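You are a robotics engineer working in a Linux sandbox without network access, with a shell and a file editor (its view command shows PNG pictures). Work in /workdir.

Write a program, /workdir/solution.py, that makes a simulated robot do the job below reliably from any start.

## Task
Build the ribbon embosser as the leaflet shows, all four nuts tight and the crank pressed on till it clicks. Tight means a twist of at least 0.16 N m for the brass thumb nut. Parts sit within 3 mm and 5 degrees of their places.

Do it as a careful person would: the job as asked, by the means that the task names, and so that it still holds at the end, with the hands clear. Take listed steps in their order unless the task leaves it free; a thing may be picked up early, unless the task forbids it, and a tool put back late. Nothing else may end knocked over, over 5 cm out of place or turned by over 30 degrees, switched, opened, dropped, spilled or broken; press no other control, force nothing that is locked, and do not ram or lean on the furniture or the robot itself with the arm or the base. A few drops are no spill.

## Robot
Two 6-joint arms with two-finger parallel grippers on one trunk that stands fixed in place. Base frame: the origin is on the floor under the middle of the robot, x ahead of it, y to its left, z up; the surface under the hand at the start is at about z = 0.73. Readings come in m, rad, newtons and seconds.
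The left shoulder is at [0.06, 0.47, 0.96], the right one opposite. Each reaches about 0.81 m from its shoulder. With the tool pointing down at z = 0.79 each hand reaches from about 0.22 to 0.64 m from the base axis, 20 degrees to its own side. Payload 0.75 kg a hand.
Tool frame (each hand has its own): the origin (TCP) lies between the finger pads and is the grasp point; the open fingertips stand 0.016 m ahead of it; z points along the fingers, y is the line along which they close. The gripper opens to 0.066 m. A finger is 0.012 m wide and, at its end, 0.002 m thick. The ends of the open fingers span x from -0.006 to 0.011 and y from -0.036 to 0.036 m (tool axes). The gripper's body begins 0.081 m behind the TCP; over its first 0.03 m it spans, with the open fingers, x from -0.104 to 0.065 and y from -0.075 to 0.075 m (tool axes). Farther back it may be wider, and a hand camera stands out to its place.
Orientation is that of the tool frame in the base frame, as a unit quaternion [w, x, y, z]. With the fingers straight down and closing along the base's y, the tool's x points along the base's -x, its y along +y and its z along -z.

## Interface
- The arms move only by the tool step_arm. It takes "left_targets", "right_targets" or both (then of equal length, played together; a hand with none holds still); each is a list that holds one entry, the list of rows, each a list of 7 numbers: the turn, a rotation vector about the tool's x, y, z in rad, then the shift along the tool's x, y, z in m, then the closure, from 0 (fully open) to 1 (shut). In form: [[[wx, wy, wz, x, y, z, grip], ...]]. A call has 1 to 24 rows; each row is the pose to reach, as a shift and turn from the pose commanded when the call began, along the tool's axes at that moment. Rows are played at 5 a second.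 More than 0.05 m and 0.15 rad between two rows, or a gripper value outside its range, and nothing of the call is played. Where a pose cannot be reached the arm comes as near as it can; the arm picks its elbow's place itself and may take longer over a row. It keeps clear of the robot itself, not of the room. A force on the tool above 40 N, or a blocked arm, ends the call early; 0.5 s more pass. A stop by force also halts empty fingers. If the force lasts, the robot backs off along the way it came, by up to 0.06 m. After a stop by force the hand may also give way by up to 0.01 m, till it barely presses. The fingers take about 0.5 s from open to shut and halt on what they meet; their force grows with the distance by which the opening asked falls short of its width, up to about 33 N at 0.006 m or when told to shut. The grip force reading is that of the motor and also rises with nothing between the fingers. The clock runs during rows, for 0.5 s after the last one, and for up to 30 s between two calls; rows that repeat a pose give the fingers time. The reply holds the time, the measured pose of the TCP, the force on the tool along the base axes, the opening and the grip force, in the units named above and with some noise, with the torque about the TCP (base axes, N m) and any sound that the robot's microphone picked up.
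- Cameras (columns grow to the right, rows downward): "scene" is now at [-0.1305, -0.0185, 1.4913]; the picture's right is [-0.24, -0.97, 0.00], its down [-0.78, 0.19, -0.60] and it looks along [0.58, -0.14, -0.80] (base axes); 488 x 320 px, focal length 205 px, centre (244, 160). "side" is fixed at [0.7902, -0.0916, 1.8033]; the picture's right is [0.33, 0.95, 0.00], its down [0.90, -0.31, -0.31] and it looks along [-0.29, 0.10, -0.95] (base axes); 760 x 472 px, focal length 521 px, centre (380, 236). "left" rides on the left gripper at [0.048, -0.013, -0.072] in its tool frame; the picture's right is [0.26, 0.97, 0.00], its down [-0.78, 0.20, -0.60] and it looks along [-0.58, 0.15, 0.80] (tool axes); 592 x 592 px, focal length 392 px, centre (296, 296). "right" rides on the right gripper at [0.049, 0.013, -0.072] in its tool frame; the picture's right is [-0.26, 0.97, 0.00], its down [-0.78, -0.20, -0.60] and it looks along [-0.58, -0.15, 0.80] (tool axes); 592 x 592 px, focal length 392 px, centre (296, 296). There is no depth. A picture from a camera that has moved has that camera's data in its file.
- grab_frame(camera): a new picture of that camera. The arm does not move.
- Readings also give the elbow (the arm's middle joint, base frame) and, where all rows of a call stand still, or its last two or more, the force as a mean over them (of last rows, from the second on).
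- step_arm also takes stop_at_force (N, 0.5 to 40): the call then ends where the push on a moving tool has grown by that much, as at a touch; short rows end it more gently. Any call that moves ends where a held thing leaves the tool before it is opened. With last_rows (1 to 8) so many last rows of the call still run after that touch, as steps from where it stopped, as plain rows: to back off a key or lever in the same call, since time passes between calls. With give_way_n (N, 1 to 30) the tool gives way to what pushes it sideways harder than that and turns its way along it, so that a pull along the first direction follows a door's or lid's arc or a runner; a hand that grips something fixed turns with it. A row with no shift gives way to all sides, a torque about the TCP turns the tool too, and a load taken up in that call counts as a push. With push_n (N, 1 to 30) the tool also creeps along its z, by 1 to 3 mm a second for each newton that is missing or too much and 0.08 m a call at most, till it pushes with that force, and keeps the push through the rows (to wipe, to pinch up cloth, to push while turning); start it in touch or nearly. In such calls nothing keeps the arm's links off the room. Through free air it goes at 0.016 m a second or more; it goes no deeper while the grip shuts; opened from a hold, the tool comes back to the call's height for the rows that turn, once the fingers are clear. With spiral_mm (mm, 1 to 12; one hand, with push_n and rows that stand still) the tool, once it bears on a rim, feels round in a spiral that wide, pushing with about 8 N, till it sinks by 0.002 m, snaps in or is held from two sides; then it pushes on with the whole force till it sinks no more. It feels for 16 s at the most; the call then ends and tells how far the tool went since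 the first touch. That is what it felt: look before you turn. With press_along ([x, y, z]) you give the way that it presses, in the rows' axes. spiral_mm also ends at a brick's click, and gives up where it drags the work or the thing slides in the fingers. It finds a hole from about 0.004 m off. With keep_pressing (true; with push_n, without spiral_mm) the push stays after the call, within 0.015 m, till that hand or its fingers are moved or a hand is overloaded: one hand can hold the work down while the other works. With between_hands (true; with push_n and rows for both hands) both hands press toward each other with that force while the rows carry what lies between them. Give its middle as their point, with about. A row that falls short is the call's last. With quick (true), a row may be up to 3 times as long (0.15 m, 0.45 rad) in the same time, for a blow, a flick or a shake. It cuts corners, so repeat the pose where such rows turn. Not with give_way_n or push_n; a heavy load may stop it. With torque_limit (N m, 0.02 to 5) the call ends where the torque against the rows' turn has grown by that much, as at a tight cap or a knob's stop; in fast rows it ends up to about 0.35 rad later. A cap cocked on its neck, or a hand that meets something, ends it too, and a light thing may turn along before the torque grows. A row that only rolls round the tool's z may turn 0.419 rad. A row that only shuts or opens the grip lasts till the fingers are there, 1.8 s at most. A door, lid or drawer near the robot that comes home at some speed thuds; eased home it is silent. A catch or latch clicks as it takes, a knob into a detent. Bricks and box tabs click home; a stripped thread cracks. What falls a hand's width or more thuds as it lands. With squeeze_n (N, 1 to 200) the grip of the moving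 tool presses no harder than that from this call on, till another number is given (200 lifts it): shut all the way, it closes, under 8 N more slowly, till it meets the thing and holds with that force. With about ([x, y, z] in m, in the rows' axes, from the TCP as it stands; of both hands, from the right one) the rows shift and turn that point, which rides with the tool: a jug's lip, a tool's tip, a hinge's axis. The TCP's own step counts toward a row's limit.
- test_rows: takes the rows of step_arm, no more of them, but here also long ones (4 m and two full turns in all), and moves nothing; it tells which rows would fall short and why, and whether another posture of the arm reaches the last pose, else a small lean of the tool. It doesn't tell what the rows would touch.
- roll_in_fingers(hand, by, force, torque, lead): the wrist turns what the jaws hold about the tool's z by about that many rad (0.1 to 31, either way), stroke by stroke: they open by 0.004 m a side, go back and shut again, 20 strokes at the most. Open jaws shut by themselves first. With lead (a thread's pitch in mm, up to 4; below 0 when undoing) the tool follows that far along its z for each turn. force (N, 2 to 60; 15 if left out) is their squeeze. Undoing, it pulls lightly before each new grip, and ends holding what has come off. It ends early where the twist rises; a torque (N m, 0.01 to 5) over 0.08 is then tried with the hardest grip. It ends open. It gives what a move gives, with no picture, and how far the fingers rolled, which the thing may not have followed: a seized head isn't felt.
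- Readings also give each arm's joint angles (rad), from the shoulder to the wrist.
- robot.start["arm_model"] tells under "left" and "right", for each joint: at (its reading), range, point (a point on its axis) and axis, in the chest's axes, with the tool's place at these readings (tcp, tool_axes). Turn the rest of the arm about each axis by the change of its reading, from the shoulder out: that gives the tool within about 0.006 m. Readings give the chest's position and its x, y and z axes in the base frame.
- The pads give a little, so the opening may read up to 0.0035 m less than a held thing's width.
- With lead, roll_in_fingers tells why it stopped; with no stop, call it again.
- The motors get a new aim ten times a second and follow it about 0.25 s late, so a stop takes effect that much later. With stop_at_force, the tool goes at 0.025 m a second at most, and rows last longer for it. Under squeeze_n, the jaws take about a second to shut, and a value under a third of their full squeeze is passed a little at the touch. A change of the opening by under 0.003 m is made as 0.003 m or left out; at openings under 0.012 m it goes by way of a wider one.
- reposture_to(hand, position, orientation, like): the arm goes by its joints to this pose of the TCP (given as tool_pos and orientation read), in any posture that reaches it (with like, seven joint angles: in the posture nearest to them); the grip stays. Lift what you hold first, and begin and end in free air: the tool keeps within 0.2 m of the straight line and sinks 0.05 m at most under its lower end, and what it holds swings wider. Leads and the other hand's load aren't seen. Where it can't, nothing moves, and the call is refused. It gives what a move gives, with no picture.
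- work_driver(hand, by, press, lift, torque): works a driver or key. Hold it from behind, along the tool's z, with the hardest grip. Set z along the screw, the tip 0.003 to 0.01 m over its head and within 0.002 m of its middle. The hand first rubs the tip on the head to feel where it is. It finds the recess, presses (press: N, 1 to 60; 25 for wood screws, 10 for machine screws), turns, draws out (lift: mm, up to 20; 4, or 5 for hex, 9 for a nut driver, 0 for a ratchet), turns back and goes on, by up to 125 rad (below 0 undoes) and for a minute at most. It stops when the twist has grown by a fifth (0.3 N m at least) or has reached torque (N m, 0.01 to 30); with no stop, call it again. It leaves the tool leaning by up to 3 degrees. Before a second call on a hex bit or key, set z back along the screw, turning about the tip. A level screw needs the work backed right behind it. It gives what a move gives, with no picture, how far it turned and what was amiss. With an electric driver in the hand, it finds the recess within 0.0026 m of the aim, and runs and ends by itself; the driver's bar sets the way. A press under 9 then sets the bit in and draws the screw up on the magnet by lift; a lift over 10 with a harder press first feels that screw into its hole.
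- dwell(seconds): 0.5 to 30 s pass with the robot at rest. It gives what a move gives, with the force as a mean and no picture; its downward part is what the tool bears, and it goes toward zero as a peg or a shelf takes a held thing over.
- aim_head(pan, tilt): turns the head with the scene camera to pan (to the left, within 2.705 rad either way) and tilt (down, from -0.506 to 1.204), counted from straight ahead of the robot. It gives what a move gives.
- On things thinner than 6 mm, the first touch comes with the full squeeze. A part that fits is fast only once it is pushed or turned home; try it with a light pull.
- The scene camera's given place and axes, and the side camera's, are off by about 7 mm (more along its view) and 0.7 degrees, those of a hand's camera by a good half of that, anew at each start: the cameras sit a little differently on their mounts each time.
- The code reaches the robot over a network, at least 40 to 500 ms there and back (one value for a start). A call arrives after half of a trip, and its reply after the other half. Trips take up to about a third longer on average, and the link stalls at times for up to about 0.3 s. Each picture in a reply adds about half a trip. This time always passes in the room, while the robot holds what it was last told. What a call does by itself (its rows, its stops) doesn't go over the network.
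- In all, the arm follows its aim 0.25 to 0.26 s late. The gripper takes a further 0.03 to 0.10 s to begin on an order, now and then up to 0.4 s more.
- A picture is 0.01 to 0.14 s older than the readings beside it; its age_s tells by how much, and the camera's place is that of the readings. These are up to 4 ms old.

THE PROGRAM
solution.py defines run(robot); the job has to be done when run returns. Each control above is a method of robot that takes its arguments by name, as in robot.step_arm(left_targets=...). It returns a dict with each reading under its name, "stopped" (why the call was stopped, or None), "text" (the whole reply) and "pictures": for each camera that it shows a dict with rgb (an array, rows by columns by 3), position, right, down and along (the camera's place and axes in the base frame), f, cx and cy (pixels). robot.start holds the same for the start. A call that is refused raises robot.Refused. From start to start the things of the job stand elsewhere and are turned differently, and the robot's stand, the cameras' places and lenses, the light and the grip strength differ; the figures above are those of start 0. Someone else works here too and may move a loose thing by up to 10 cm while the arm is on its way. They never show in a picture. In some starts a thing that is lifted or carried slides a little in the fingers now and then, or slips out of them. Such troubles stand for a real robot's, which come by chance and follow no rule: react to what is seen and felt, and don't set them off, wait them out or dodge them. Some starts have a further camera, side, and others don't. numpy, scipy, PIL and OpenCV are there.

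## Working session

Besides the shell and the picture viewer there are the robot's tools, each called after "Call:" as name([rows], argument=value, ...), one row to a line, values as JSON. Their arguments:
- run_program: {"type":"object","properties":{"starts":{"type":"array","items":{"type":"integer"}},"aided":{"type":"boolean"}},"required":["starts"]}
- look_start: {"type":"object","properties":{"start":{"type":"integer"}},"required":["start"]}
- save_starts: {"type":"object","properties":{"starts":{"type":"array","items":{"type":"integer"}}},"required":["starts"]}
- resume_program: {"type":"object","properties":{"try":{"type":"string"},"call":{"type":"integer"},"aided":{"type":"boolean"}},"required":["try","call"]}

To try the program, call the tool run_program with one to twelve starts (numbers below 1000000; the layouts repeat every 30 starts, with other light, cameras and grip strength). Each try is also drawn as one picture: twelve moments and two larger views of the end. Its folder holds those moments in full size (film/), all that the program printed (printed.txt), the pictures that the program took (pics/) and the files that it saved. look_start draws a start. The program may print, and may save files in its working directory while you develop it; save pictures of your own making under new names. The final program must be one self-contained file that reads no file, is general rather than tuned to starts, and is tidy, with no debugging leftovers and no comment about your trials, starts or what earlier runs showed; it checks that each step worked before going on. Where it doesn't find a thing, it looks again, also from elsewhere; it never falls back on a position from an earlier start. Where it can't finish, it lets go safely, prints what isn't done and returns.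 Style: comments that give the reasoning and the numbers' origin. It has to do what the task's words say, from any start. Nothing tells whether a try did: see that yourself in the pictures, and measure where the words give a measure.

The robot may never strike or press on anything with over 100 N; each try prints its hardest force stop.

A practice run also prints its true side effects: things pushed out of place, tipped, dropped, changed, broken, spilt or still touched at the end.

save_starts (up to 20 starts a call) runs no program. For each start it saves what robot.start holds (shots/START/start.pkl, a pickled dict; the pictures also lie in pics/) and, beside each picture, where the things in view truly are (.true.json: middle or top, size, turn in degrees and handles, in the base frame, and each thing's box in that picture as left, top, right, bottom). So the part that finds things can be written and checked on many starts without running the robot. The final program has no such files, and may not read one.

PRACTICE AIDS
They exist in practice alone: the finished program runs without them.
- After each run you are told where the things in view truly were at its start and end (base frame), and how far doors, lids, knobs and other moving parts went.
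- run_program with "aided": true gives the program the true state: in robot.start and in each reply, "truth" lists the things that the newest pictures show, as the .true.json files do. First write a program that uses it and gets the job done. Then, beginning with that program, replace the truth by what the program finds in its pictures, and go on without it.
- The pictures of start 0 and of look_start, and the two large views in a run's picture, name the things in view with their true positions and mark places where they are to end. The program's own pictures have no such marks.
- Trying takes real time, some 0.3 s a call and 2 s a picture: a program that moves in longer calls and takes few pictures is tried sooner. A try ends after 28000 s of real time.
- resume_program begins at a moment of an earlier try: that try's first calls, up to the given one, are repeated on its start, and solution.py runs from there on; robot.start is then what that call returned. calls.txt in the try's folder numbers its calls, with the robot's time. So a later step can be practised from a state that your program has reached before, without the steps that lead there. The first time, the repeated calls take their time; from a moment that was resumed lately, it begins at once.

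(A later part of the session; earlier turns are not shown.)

```bash
cd /workdir; ls; ls runs | tail -20; wc -l src/* solution.py
```

```text
__pycache__
dev
pics
runs
shots
solution.py
src
start0
049_start317
049_start320
049_start322
049_start424
049_start436
049_start445
049_start449
049_start452
050_start454
050_start455
050_start456
050_start463
050_start466
050_start467
050_start470
050_start472
050_start474
050_start476
050_start477
050_start482
    96 src/a_base.py
   146 src/b_solid.py
   216 src/c_view.py
    63 src/d_hand.py
   205 src/e_kit.py
   222 src/f_arm.py
    78 src/g_room.py
   242 src/h_bench.py
   174 src/i_plan.py
   331 src/j_survey.py
   218 src/k_handling.py
   274 src/l_seats.py
   115 src/m_nuts.py
    91 src/n_crank.py
   118 src/z_run.py
  2589 solution.py
  5178 total
```

```bash
cd /workdir; for s in 466 472 482; do echo == $s; cat runs/050_start$s/printed.txt | head -60; ls runs/050_start$s; wc -l runs/050_start$s/calls.txt; done
```

```text
== 466
 302 s, left white bearing: done
 402 s, right white bearing: done
 456 s, black roller: done
 465 s, left black bearing: the black middle bearing is no longer where it was
 549 s, left black bearing: done
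 646 s, right black bearing: done
 674 s, brass roller: the left arm: stopped in row 4 (left hand): the held thing left the tool; the commanded pose is now the measured one
 726 s, brass roller: the brass pattern roller can't be drawn nearer
 772 s, brass roller: the brass pattern roller can't be drawn nearer
 817 s, brass roller: the brass pattern roller can't be drawn nearer
 881 s, brass roller: the brass pattern roller can't be drawn nearer
 934 s, brass roller: the brass pattern roller can't be drawn nearer
 993 s, brass roller: the brass pattern roller can't be drawn nearer
1039 s, brass roller: the brass pattern roller can't be drawn nearer
1117 s, brass roller: the brass pattern roller can't be drawn nearer
Stopped, for the brass roller can't be fitted. Not done: brass roller, left blue bearing, right blue bearing, left spring, right spring, left bridge bar, right bridge bar, far left nut, near left nut, far right nut, near right nut, far feed table, near feed table, crank.
calls.txt
film
film.png
pics
printed.txt
solution.py
425 runs/050_start466/calls.txt
== 472
 272 s, left white bearing: done
 360 s, right white bearing: done
 406 s, black roller: done
 447 s, left black bearing: done
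 460 s, right black bearing: the black middle bearing is no longer where it was
 565 s, right black bearing: done
 632 s, brass roller: done
 668 s, left blue bearing: done
 738 s, right blue bearing: done
 803 s, left spring: done
 895 s, right spring: the right spring isn't seen home
 957 s, right spring: done
 998 s, left bridge bar: done
1073 s, right bridge bar: done
1304 s, far left nut: done
1385 s, near left nut: the near left nut isn't seen on its stud
2369 s, near left nut: the near left nut doesn't get tight
3381 s, near left nut: the near left nut doesn't get tight
4386 s, near left nut: the near left nut doesn't get tight
5404 s, near left nut: the near left nut doesn't get tight
6426 s, near left nut: the near left nut doesn't get tight
7448 s, near left nut: the near left nut doesn't get tight
8523 s, near left nut: the near left nut doesn't get tight
9603 s, near left nut: the near left nut doesn't get tight
Stopped, for the near left nut can't be fitted. Not done: near left nut, far right nut, near right nut, far feed table, near feed table, crank.
calls.txt
film
film.png
pics
printed.txt
solution.py
6607 runs/050_start472/calls.txt
== 482
 251 s, left white bearing: done
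 291 s, right white bearing: the white lower bearing is no longer where it was
 753 s, right white bearing: no white lower bearing is to be had
1267 s, right white bearing: no white lower bearing is to be had
1798 s, right white bearing: no white lower bearing is to be had
2318 s, right white bearing: no white lower bearing is to be had
2685 s, right white bearing: no white lower bearing is to be had
3356 s, right white bearing: no white lower bearing is to be had
3938 s, right white bearing: no white lower bearing is to be had
4468 s, right white bearing: no white lower bearing is to be had
Stopped, for the right white bearing can't be fitted. Not done: right white bearing, black roller, left black bearing, right black bearing, brass roller, left blue bearing, right blue bearing, left spring, right spring, left bridge bar, right bridge bar, far left nut, near left nut, far right nut, near right nut, far feed table, near feed table, crank.
calls.txt
film
film.png
pics
printed.txt
solution.py
771 runs/050_start482/calls.txt
```

```bash
cd /workdir; cat src/m_nuts.py src/z_run.py
```

```text
# ---------------------------------------------------------------- the nuts
# Few studs can be reached with the hand upright, so the whole hand swings round the stud, stroke
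# by stroke, leaning as much as it must.

PITCH, THREAD = 1 * MM, 6.3 * MM        # a nut slides down its stud till it is this far over the bar
# N m. The task asks for 0.16 and the mean of two readings is good to 0.02. The nut has eight
# corners, which take more than 0.27 to force the hardest grip apart.
TIGHT, TIGHT_ENOUGH, FORCING = 0.24, 0.19, 0.27
GAUGE_ERROR = 1.4 * MM                  # a nut that is down may seem to stand this high
STROKE_STEP, STROKE_OPENING = 7.5 * DEG, 36 * MM        # a step is just short of the largest turn of a row
STROKE_GRIPS = [grip for grip, *_ in pinches((0, 0, 8.5), Y, 25, -Z, range(0, 61, 10), 2.5)]


def best_stroke(arms, relief, place):
    """The arm, and its tool poses step by step, for the best clockwise stroke round a nut at that place."""
    options, points = [], finger_points(STROKE_OPENING)
    for arm, grip in itertools.product(arms, STROKE_GRIPS):
        tools = place @ spins(2, -np.arange(70) * STROKE_STEP) @ grip
        q = arm.joints(tools)
        pace = np.abs(np.diff(q, axis=0, prepend=q[:1])).max(1) / STROKE_STEP        # of the fastest joint
        costs = np.maximum(strain(q), strain(arm.joints(pose(THREAD * Z) @ tools))) + 0.1 * pace
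        costs[(pace > 3) | ~relief.clear(tools, points, 0)] = np.inf
        ends = np.where(strain(arm.joints(tools @ pose(-APPROACH * Z))) < np.inf, 0, np.inf)
        for steps in range(6, 23, 2):                   # as many as one call has rows for
            total = np.lib.stride_tricks.sliding_window_view(costs, steps + 1).mean(1) + ends[:-steps] + ends[steps:]
            k = total.argmin()
            options.append((total[k] + 14 / steps + 0.8 * (1 + grip[2, 2]), arm, tools[k:k + steps + 1]))
    cost, arm, tools = min(options, key=lambda option: option[0])
    if not np.isfinite(cost):
        raise Trouble("neither hand can turn that nut")
    return arm, tools


def twist(arm):
    """The torque on a nut between the fingers, as the wrist's roll feels it: that joint has hardly any friction."""
    along = arm.pose[:3, 2]
    return arm.reply[arm.side + "_wrist_torque"] @ along / along[2]


class NutRunner(Fitter):
    def gauge(self, arm, thing, seat, height):
        """Sees how high a nut that is on its stud, at about that height, stands over the bar, and its shift from home."""
        view = arm.look()
        frame = self.frame_as_seen(arm, view, seat.pose[:3, 3])
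        guess = frame @ pose(height * Z) @ seat.pose
        fit = find(view, NUT.solid, guess, spread(guess, np.array([0.5, 0.5, 2]) * MM, 0.5 * DEG), self.neighbours(thing, frame))
        if fit.score < 0.25:
            raise Trouble("the %s isn't seen on its stud" % seat.name)
        return (inv(frame @ seat.pose) @ fit.pose)[2, 3], fit.pose[:3, 3] - (self.frame @ seat.pose)[:3, 3]

    @staticmethod
    def tighten(arm, path):
        """Makes a stroke bit by bit, and ends it once the nut is tight. Returns the highest twist felt."""
        arm.grip(0)
        highest, narrowest = 0.0, arm.width
        for bit in path.reshape(-1, 2, 6):
            arm.follow((bit, FAST), free=False)
            felt, narrowest = twist(arm), min(narrowest, arm.width)
            if arm.width > narrowest + 0.9 * MM:
                felt = FORCING
            elif felt > max(highest, TIGHT_ENOUGH):
                arm.grip(0)
                felt = (felt + twist(arm)) / 2
            highest = max(highest, felt)
            if highest > TIGHT:
                break
        return highest

    def screw_down(self, thing, seat):
        """Turns a nut down its thread, with a look after every few strokes, till it is tight on the bar."""
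        height = (apply(inv(self.frame), thing.middle) - apply(seat.pose, NUT.middle))[2]
        thing.seat, reached, hard_strokes, slipped = seat.pose, 0.0, 0, False
        arm, tools = best_stroke(self.arms, self.relief([thing]), self.frame @ seat.pose)
        descent = PITCH * (len(tools) - 1) * STROKE_STEP / (2 * np.pi)

        def done():
            return reached > (TIGHT if hard_strokes < 3 else TIGHT_ENOUGH)

        for _ in range(9):
            if apart(arm.pose, tools[0])[0] > 20 * MM or arm.adrift:
                self.park(self.other(arm))
                arm.opening = STROKE_OPENING
                self.travel(arm, arm.joints(pose(height * Z) @ tools[0] @ pose(-APPROACH * Z)))
                arm.follow((arm.line(pose(height * Z) @ tools[0] @ pose(-15 * MM * Z)), SLOW))
            height, shift = self.gauge(arm, thing, seat, height)
            if height > 1.5 * GAUGE_ERROR:
                reached, hard_strokes = 0.0, 0
            if done():
                arm.draw_back()
                return
            arm.reach(pose(shift) @ tools[0])
            try:
                for _ in range(int(np.ceil(2.4 * MM / descent))):
                    # The hand bears down a little, and more on a nut that has yet to reach the thread.
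                    path = arm.joints(pose(shift - (1.5 * MM + max(height - THREAD, 0)) * Z) @ tools[1:])
                    if height - descent > GAUGE_ERROR and not slipped:
                        arm.opening = 0
                        arm.follow((path, FAST), free=False, wait=1)
                    else:
                        felt = self.tighten(arm, path)
                        reached, hard_strokes = max(reached, felt), hard_strokes + (felt > 0.1)
                        arm.grip(STROKE_OPENING)
                    sunk = np.clip(height + 0.3 * MM, 0, descent)
                    height, shift, arm.opening = height - sunk, shift - sunk * Z, STROKE_OPENING
                    back = arm.joints(pose(shift) @ tools)
                    arm.follow((back[max(np.abs(back - arm.q).sum(1).argmin() - 1, 0)::-1], FAST), wait=1)
                    if done():
                        break
            except Stopped:
                slipped = True
                arm.grip(STROKE_OPENING)
                arm.draw_back()
        raise Trouble("the %s doesn't get tight" % seat.name)


# ---------------------------------------------------------------- the job

ATTEMPTS = 9


class Builder(Cranker):
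    def nearer_arm(self, seat):
        return self.arms[int(seat.pose[1, 3] <= 0)]

    def report(self, seat, news):
        print("%4.0f s, %s: %s" % (max(arm.reply["clock"] for arm in self.arms), seat.name, news))

    def put_in(self, seat, attempt):
        """Fetches a part and lets go of it in its seat. Returns the arm that sees it best, and how high it may have stuck."""
        goals = seat.stations(self.frame)
        for goal in goals:              # so that a plan that has failed isn't followed over and over
            goal.cost += 0.2 * attempt * self.dice.random()
        arm, station, T = self.fetch(seat.kind, goals)
        home = pose(-station.drop * seat.axis) @ inv(self.frame) @ T
        self.arms[1].clicked = False
        try:
            if seat.kind is SPRING:
                self.start_on_peg(arm, seat, home, station.drop)
            elif seat.kind is TRAY:
                self.plant(arm, seat, home, station.drop)
            else:
                self.insert(arm, seat, home, station.drop)
            if seat.kind is CRANK:
                self.wind_down(arm)
        except Trouble:
            if arm.width > EMPTY:       # back out, the way it came
                now, axis = arm.pose @ arm.held[1], self.frame[:3, :3] @ seat.axis
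                self.bring(arm, pose((station.way - (now - T)[:3, 3]) @ axis * axis) @ now, free=False)
            raise
        self.let_go(arm)
        return self.other(arm) if seat.kind is TRAY else arm, station.drop + 8 * MM

    def finish(self, seat, arm, highest):
        """Does what is left to do for a part that is in its seat, and makes sure that it is home."""
        thing = self.busy_with
        if seat.kind is NUT:
            self.screw_down(thing, seat)
            return
        if seat.kind is CRANK:
            arm = self.arms[1]
            self.press_on(arm, thing, seat)
        if seat.kind is SPRING:
            arm = self.tamp(thing, seat)
        T = self.inspect(arm, thing, seat, highest)
        for _ in range(3):
            if seat.kind in (TRAY, SPRING) and T is not None and not seat.takes(T):
                thing.pose = self.frame @ T
                arm = self.rock(thing, seat) if seat.kind is TRAY else self.tamp(thing, seat, firmly=True)
                T = self.inspect(arm, thing, seat, highest)
        if T is None or not seat.takes(T):
            raise Trouble("the %s isn't seen home" % seat.name)
        thing.seat = seat.pose

    def recover(self, seat):
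        """After a mishap: empties the hands and finds the part again. True if it can be finished where it is."""
        self.empty_hands()
        arm, thing, near = self.nearer_arm(seat), self.busy_with, None
        self.follow_mat(arm)
        if thing is None and sum(t.kind is seat.kind for t in self.things) < seat.kind.count:
            thing = self.busy_with = Thing(seat.kind, self.frame @ seat.pose)       # it may have stayed behind in the seat
            self.things.append(thing)
        if thing is not None:
            thing.seat, thing.way_out, thing.votes, near = None, None, 0, thing.middle
            if np.linalg.norm((near - apply(self.frame, seat.pose[:3, 3]))[:2]) < 40 * MM:
                T = self.inspect(arm, thing, seat, seat.depth)
                if T is not None:
                    thing.pose = self.frame @ T
                    if seat.takes(T) or seat.kind in (SPRING, NUT, TRAY, CRANK):
                        return True
                    thing.way_out = (seat.depth + HOVER - (T - seat.pose)[:3, 3] @ seat.axis) * seat.axis
                    return False
            if thing.middle[2] > self.frame[2, 3] + thing.kind.radius:
                self.things.remove(thing)       # it has fallen
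        self.busy_with = None
        self.survey(near, [seat.kind])
        return False

    def fill(self, seat):
        """Fits one part, and starts over from what it then sees whenever something goes wrong."""
        for attempt in range(ATTEMPTS):
            try:
                if attempt and self.recover(seat):
                    self.finish(seat, self.nearer_arm(seat), seat.depth / 2)
                else:
                    if self.frame_in_doubt:
                        self.follow_mat(min(self.arms, key=self.is_parked))
                    self.finish(seat, *self.put_in(seat, attempt))
                self.busy_with = None
                self.report(seat, "done")
                return
            except (Trouble, self.robot.Refused) as trouble:
                self.report(seat, trouble)
        raise Trouble("the %s can't be fitted" % seat.name)


def run(robot):
    builder, left = Builder(robot), list(SEATS)
    try:
        builder.get_ready()
        builder.survey()
        while left:
            builder.fill(left[0])
            del left[0]
    except Exception as trouble:        # whatever it is, the hands must still let go
        print("Stopped, for %s. Not done: %s." % (trouble, ", ".join(seat.name for seat in left)))
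    for _ in range(0 if builder.frame is None else 3):      # without the frame, nothing has been touched
        with contextlib.suppress(Trouble, robot.Refused):
            builder.empty_hands()
            break
    if not left:
        print("The embosser is built.")
```

```bash
cd /workdir; cat src/k_handling.py
```

```text
# ---------------------------------------------------------------- taking and leaving parts

class Handler(Surveyor):
    def refit(self, view, thing, shift, angle):
        """Corrects the pose of a lying thing from a close picture."""
        prior = lying_prior(self.frame, thing.kind, thing.pose, shift, angle)
        fit = find(view, thing.kind.solid, thing.pose, prior, self.neighbours(thing))
        if fit.score < 0.27:
            raise Trouble("the %s is no longer where it was" % thing.kind.name)
        thing.pose = fit.pose

    def check_hold(self, arm, view, doubts=(((1.5, 0.4, 1.5), 0.4), ((3, 0.6, 3), (2, 8, 1.5))), others=()):
        """Corrects the held part's pose in the hand. False if too little of it is in sight for that.

        It may have slid, or swung round the closing line: doubts gives the mm and degrees to expect
        in each case. A swing is hard to see from some sides, so it is believed only if it fits clearly better.
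        """
        thing, in_hand = arm.held
        solid, tips = Solid.joined([(thing.kind.solid, pose(-TIP) @ in_hand)]), arm.pose @ pose(TIP)
        thing.pose = arm.pose @ in_hand
        fits = [find(view, solid, tips, spread(np.eye(4), np.array(shift) * MM, np.array(angle) * DEG),
                     [*self.neighbours(thing), *others]) for shift, angle in doubts]
        fit = fits[1] if fits[1].score > 1.15 * fits[0].score else fits[0]
        in_sight = fit.count >= 40
        if arm.width < EMPTY:
            raise Trouble("the %s has slipped out" % thing.kind.name)
        if in_sight and fit.score < 0.27:
            self.find_swung(arm, view, others)
            raise Trouble("the %s has turned in the fingers" % thing.kind.name)
        if in_sight:
            thing.pose = fit.pose @ pose(-TIP) @ in_hand
            arm.held = thing, inv(arm.pose) @ thing.pose
        return in_sight

    def find_swung(self, arm, view, others):
        """Looks for the held part turned far round the closing line or one of its own axes, so that it can be put down."""
        thing, in_hand = arm.held
        others = [*self.neighbours(thing), *others]
        guesses = [arm.pose @ turn(angle * axis, TIP - 3 * MM * Z) @ in_hand
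                   for axis in (Y, *in_hand[:3, :3].T) for angle in np.arange(-7, 8) * 14 * DEG]
        guesses.sort(key=lambda T: -scan(view, thing.kind.solid, T, spread(T, 2.5 * MM, 6 * DEG), others, slack=8)[0])
        fit = max((find(view, thing.kind.solid, T, spread(T, 3 * MM, 8 * DEG), others) for T in guesses[:12]),
                  key=lambda fit: (fit.score - 0.2) * np.sqrt(fit.count))
        if fit.score > 0.42 and fit.count >= 40:
            thing.pose, arm.held = fit.pose, (thing, inv(arm.pose) @ fit.pose)

    def grasp(self, arm, thing, number, symmetry):
        kind = thing.kind
        grip, width = kind.grips[number, symmetry], kind.widths[number]
        thing.setbacks[number] += 0.3
        self.park(self.other(arm))
        arm.opening = widest_opening(self.relief([thing]), thing.pose @ grip, width)
        self.travel(arm, arm.joints(thing.pose @ grip @ pose(-APPROACH * Z)))
        for back, shift, angle in ((25 * MM, 4 * MM, 6 * DEG), (10 * MM, 1.5 * MM, 2 * DEG)):
            self.refit(arm.look(), thing, shift, angle)
            arm.follow((arm.line(thing.pose @ grip @ pose(-back * Z)), SLOW))
        arm.reach(thing.pose @ grip)
        # Shutting centres the part between the fingers and turns it parallel to them.
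        off = to_twist(inv(arm.pose) @ thing.pose @ grip) * [1, 1, 0, 1, 0, 1]
        arm.held, arm.taken_from = (thing, from_twist(off) @ inv(grip)), arm.pose @ from_twist(off) @ inv(grip)
        arm.grip(0)
        if not max(width - 5 * MM, EMPTY) < arm.width < width + 2.5 * MM:
            raise Trouble("the fingers didn't shut on the %s as they should" % kind.name)

    def lift(self, arm):
        thing = arm.held[0]
        arm.follow((arm.line(pose(lift_off(thing.kind, thing.pose, way=thing.way_out).way) @ arm.pose), GENTLE * 1.5), free=False)
        if thing.way_out is not None:
            arm.taken_from, thing.way_out = None, None
        self.check_hold(arm, arm.look())

    def swing_in(self, arm):
        """Moves a grasped roller that is too far out to be lifted into the nearer cradle, which is empty by then.

        The shoulder holds still: the elbow takes the roller over the pegs, and the hand swings round the roller's axis.
        """
        thing, in_hand = arm.held
        start, path = arm.pose @ in_hand, []
        end = thing.kind.nearest(self.frame @ NEAR_CRADLE, start)
        for share, height in ((0, 8), *((share, 17) for share in np.linspace(0, 1, 9)), (1, 7), (1, -2.5)):
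            q = arm.joints(pose(height * MM * Z) @ between(start, end, share) @ spins(1, np.arange(-50, 50, 0.1) * DEG) @ inv(in_hand))
            path.append(q[np.argmin(np.abs(q[:, 1] - arm.q[1]) + 0.02 * q[:, 2] + np.isinf(strain(q)))])
        path = np.array(path)
        if np.abs(path[:, 1] - arm.q[1]).max() > 0.01 or not self.relief().clear(arm.tool(path[:-1]), self.sweep(arm), 0).all():
            raise Trouble("the %s can't be drawn nearer" % thing.kind.name)
        path[:, 1], arm.push[1] = arm.q[1], 0
        arm.follow((path, GENTLE * 2), free=False)
        self.let_go(arm)
        thing.pose, thing.setbacks = end, 0 * thing.setbacks

    def bring(self, arm, T, step=GENTLE * 1.5, free=True):
        """Moves the held part straight to a pose. Returns what is still missing to there."""
        arm.follow((arm.line(T @ inv(arm.held[1])), step), free=free)
        return T[:3, 3] - (arm.pose @ arm.held[1])[:3, 3]

    def sidestep(self, arm):
        """How far the open hand had best move along its x before it draws back, lest a finger hook under a nut."""
        obstacles = cKDTree(np.concatenate([apply(T, solid.points) for solid, T in [(FRAME, self.frame)] + self.placed()]))
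        steps, points = np.array([0, -3, 3, -6, 6]) * MM, finger_points(arm.width)
        paths = approach(arm.pose @ np.array([pose(step * X) for step in steps]))[:, :4]
        room = np.minimum(obstacles.query(apply(paths, points), distance_upper_bound=6 * MM)[0], 6 * MM)
        lack = np.maximum(np.where(points[:, 2] < 0, 6 * MM, 2.5 * MM) - room, 0)
        return steps[np.argmin(lack.max(-1).mean(1) + 0.15 * np.abs(steps))]

    def withdraw(self, arm):
        step = self.sidestep(arm)
        if step:
            arm.follow((arm.line(arm.pose @ pose(step * X)), GENTLE), free=False)
        arm.draw_back()

    def let_go(self, arm):
        thing, in_hand = arm.held
        thing.pose = arm.pose @ in_hand
        arm.grip(widest_opening(self.relief(), arm.pose, arm.width + 1 * MM))
        arm.held = None
        self.withdraw(arm)

    def set_down(self, arm, T):
        thing = arm.held[0]
        self.check_hold(arm, arm.look())
        self.bring(arm, pose(5 * MM * Z) @ T)
        self.bring(arm, pose(-2 * MM * Z) @ T, GENTLE, free=False)
        self.let_go(arm)
        thing.pose, thing.setbacks = T, 0 * thing.setbacks

    def resting_places(self, arm):
        """Where the held part might be left: where it was taken from, on a free spot, or on one just as it hangs."""
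        thing, in_hand = arm.held
        relief = self.relief()
        if arm.taken_from is not None:
            yield [lift_off(thing.kind, arm.taken_from)]
        yield stopovers(self.frame, relief, thing, any_side=True)
        for tool in (arm.pose, DOWN):
            hanging = pose(axes=(tool @ in_hand)[:3, :3]) @ pose(-thing.kind.middle)
            fingertips = apply(hanging @ inv(in_hand), finger_points(arm.width + GAPS[2]))
            hanging[2, 3] -= min(apply(hanging, thing.kind.solid.corners)[:, 2].min(), fingertips[:, 2].min() - 3 * MM)
            yield [lift_off(thing.kind, place @ hanging) for place in free_places(self.frame, relief, apply(hanging, thing.kind.points), 150)]

    def put_down(self, arm):
        """Gets rid of what the hand holds as gently as it can; if no place is within reach, right below."""
        thing, in_hand = arm.held
        if arm.taken_from is not None and apart(arm.pose @ in_hand, arm.taken_from)[0] < 25 * MM:      # hardly moved yet
            return self.lower(arm)
        for stations in self.resting_places(arm):
            station, T = destination(arm, self.relief(), stations, arm.width)
            if station is not None:
                try:
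                    self.travel(arm, arm.joints(pose(station.way) @ T @ inv(in_hand)))
                except Stopped:
                    raise
                except Trouble:
                    continue
                break
        return self.lower(arm)

    def lower(self, arm):
        """Sinks the hand till the held part or a finger meets what is below, and lets go."""
        room = self.relief().room(arm.pose, self.sweep(arm), 0) + 1 * MM
        with contextlib.suppress(Trouble):
            arm.follow((arm.line(pose(-max(room, 0) * Z) @ arm.pose), GENTLE), free=False)
        self.let_go(arm)

    def choose(self, kind, goals):
        """The loose part of a kind that is easiest to bring to one of the goals, and the first move for it."""
        plans = []
        for effort in ("direct", "stops", "any way"):
            for thing in [t for t in self.loose(kind) if t.way_out is not None] or self.loose(kind):
                # One that leans on something sits askew in the fingers, so it is laid flat first.
                relief, direct = self.relief([thing]), not may_lean(self.frame, kind, thing.pose)
                stops = () if effort == "direct" else stopovers(self.frame, relief, thing, effort == "any way")
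                ends = goals + topplings(self.frame, relief, thing) if effort == "any way" else goals
                cost, move = plan(self.arms, relief, thing, ends, stops, direct)
                if move is not None:
                    plans.append((cost, thing, *move))
            if plans and (effort != "direct" or min(p[0] for p in plans) < STOPOVER_COST + 0.5):
                break
        if not plans:
            raise Trouble("no %s is to be had" % kind.name)
        return min(plans, key=lambda p: p[0])[1:]

    def fetch(self, kind, goals):
        """Brings a part before one of the goals: (the arm that holds it, that goal, its pose there)."""
        for _ in range(5):
            thing, arm, number, symmetry, station = self.choose(kind, goals)
            self.busy_with = thing
            self.grasp(arm, thing, number, symmetry)
            if thing.way_out is None and arm.overload(thing.middle, kind.weight):
                self.swing_in(arm)
                continue
            self.lift(arm)
            station, T = destination(arm, self.relief(), goals if station in goals else [station], kind.widths[number])
            if station is None:
                raise Trouble("the %s sits too far askew in the fingers" % kind.name)
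            self.travel(arm, arm.joints(pose(station.way) @ T @ inv(arm.held[1])))
            if station in goals:
                return arm, station, T
            self.set_down(arm, T)
            thing.pose = station.fall @ T
        raise Trouble("the %s gets no nearer to its seat" % kind.name)

    def empty_hands(self):
        """After a mishap: puts back what is held, and gets both hands out of the way."""
        for arm in self.arms:
            if arm.held:
                arm.grip(0)
            if arm.held and arm.width < EMPTY:
                arm.held[0].pose, arm.held = arm.pose @ arm.held[1], None
            elif arm.held:
                self.put_down(arm)
            elif arm.opening == 0 and arm.width > EMPTY:        # shut on a part that is in the frame
                arm.grip(min(arm.width + GAPS[1], FULL_OPENING))
                self.withdraw(arm)
            elif arm.adrift and self.sidestep(arm):             # caught on something
                self.withdraw(arm)
        for arm in self.arms:
            self.park(arm)
```

```bash
cd /workdir; awk '{ if ($0 ~ /./) print }' runs/050_start472/calls.txt | cut -c1-170 | sed -n '1,3p'; grep -n " 13[0-9][0-9]\.\| 14[0-4][0-9]\." runs/050_start472/calls.txt | cut -c1-170 | head -110
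```

```text
1 1.3 s reposture_to
2 3.2 s reposture_to
3 4.4 s aim_head
615:615 1300.6 s step_arm
616:616 1300.7 s grab_frame
617:617 1303.5 s step_arm
618:618 1307.7 s step_arm
619:619 1307.8 s grab_frame
620:620 1312.7 s step_arm
621:621 1318.4 s step_arm
622:622 1319.8 s step_arm
623:623 1319.9 s grab_frame
624:624 1321.6 s step_arm
625:625 1321.7 s grab_frame
626:626 1322.8 s step_arm
627:627 1323.9 s step_arm
628:628 1325.1 s step_arm
629:629 1326.7 s step_arm
630:630 1326.8 s grab_frame
631:631 1332.8 s step_arm
632:632 1337.4 s step_arm
633:633 1337.5 s grab_frame
634:634 1339.4 s step_arm
635:635 1339.5 s grab_frame
636:636 1340.7 s step_arm
637:637 1341.9 s step_arm
638:638 1343.0 s step_arm
639:639 1344.0 s step_arm
640:640 1345.6 s step_arm
641:641 1347.0 s step_arm
642:642 1348.4 s step_arm
643:643 1350.0 s step_arm
644:644 1350.1 s grab_frame
645:645 1351.8 s step_arm
646:646 1352.6 s step_arm
647:647 1353.6 s step_arm
648:648 1355.2 s step_arm
649:649 1356.6 s step_arm
650:650 1358.0 s step_arm
651:651 1359.6 s step_arm
652:652 1359.7 s grab_frame
653:653 1360.8 s step_arm
654:654 1361.8 s step_arm
655:655 1362.6 s step_arm
656:656 1364.0 s step_arm
657:657 1365.4 s step_arm
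658:658 1366.4 s step_arm
659:659 1367.7 s step_arm
660:660 1370.4 s step_arm
661:661 1376.2 s step_arm
662:662 1378.0 s step_arm
663:663 1382.8 s step_arm
664:664 1384.8 s step_arm
665:665 1384.9 s grab_frame
666:666 1390.2 s step_arm
667:667 1394.5 s step_arm
668:668 1394.7 s grab_frame
669:669 1395.0 s grab_frame
670:670 1398.1 s step_arm
671:671 1398.2 s grab_frame
672:672 1401.6 s step_arm
673:673 1401.7 s grab_frame
674:674 1407.9 s step_arm
675:675 1408.0 s grab_frame
676:676 1411.3 s step_arm
677:677 1411.4 s grab_frame
678:678 1416.6 s step_arm
679:679 1416.7 s grab_frame
680:680 1426.0 s step_arm
681:681 1429.0 s step_arm
682:682 1429.1 s grab_frame
683:683 1430.8 s step_arm
684:684 1430.9 s grab_frame
685:685 1432.0 s step_arm
686:686 1433.0 s step_arm
687:687 1434.1 s step_arm
688:688 1435.3 s step_arm
689:689 1436.9 s step_arm
690:690 1437.0 s grab_frame
691:691 1441.3 s step_arm
692:692 1441.4 s grab_frame
693:693 1442.8 s step_arm
694:694 1442.9 s grab_frame
695:695 1444.0 s step_arm
696:696 1445.0 s step_arm
697:697 1445.8 s step_arm
698:698 1446.6 s step_arm
699:699 1448.0 s step_arm
700:700 1449.4 s step_arm
```

```bash
cd /workdir; ls runs/050_start472/pics | head -5; ls runs/050_start472/pics | wc -l; cat dev/at.py; ls runs/050_start482/pics | wc -l; sed -n '60,130p' runs/050_start482/calls.txt | tr '\n' ';'
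```

```text
000_left.json
000_left.png
000_right.json
000_right.png
000_scene.json
532
# pictures of a clean run between two robot times
import sys,glob,cv2,numpy as np
run,lo,hi,out=sys.argv[1],float(sys.argv[2]),float(sys.argv[3]),sys.argv[4];S=int(sys.argv[5]) if len(sys.argv)>5 else 300
calls=[l.split() for l in open('runs/%s/calls.txt'%run)];g=[c for c in calls if c[3]=='grab_frame']
fs=sorted((f for f in glob.glob('runs/%s/pics/*.png'%run) if not f.split('/')[-1].startswith('000')),key=lambda f:int(f.split('/')[-1].split('_')[0]))
print(len(g),len(fs));t=[]
sel=[(c,f) for c,f in zip(g,fs) if lo<=float(c[1])<=hi]
if len(sel)>20: sel=[sel[int(k)] for k in np.linspace(0,len(sel)-1,20)]
for c,f in sel:
    im=cv2.resize((255*(cv2.imread(f)/255)**.75).astype('uint8'),(S,S),interpolation=cv2.INTER_AREA);cv2.putText(im,c[1]+' '+f.split('/')[-1][:-4],(3,14),0,.5,(0,0,255),2);t.append(im)
n=1500//S
while len(t)%n:t.append(t[0]*0)
cv2.imwrite(out,np.vstack([np.hstack(t[i:i+n]) for i in range(0,len(t),n)]))
706
60 147.6 s step_arm;61 147.8 s grab_frame;62 156.8 s step_arm;63 156.9 s grab_frame;64 163.4 s step_arm;65 163.6 s grab_frame;66 171.4 s step_arm;67 171.6 s grab_frame;68 177.7 s step_arm;69 177.8 s grab_frame;70 184.4 s step_arm;71 184.6 s grab_frame;72 192.8 s step_arm;73 192.9 s grab_frame;74 201.6 s step_arm;75 201.8 s grab_frame;76 214.2 s step_arm;77 217.2 s step_arm;78 217.4 s grab_frame;79 219.6 s step_arm;80 219.7 s grab_frame;81 220.9 s step_arm;82 222.0 s step_arm;83 223.7 s step_arm;84 225.5 s step_arm;85 225.6 s grab_frame;86 230.8 s step_arm;87 230.9 s grab_frame;88 232.4 s step_arm;89 232.5 s grab_frame;90 233.9 s step_arm;91 235.4 s step_arm;92 236.4 s step_arm;93 237.4 s step_arm;94 238.5 s step_arm;95 240.1 s step_arm;96 242.8 s step_arm;97 245.4 s step_arm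;98 247.5 s step_arm;99 248.8 s step_arm;100 251.4 s step_arm;101 251.6 s grab_frame;102 257.2 s step_arm;103 257.3 s grab_frame;104 259.1 s step_arm;105 259.2 s grab_frame;106 260.9 s step_arm;107 262.5 s step_arm;108 264.0 s step_arm;109 265.6 s step_arm;110 265.8 s grab_frame;111 270.9 s step_arm;112 271.0 s grab_frame;113 272.3 s step_arm;114 273.5 s step_arm;115 274.8 s step_arm;116 277.5 s step_arm;117 283.4 s step_arm;118 289.2 s step_arm;119 290.7 s step_arm;120 290.8 s grab_frame;121 296.8 s step_arm;122 298.4 s step_arm;123 303.1 s step_arm;124 303.2 s grab_frame;125 306.8 s step_arm;126 306.9 s grab_frame;127 320.3 s step_arm;128 325.1 s step_arm;129 325.4 s grab_frame;130 338.6 s step_arm;
```

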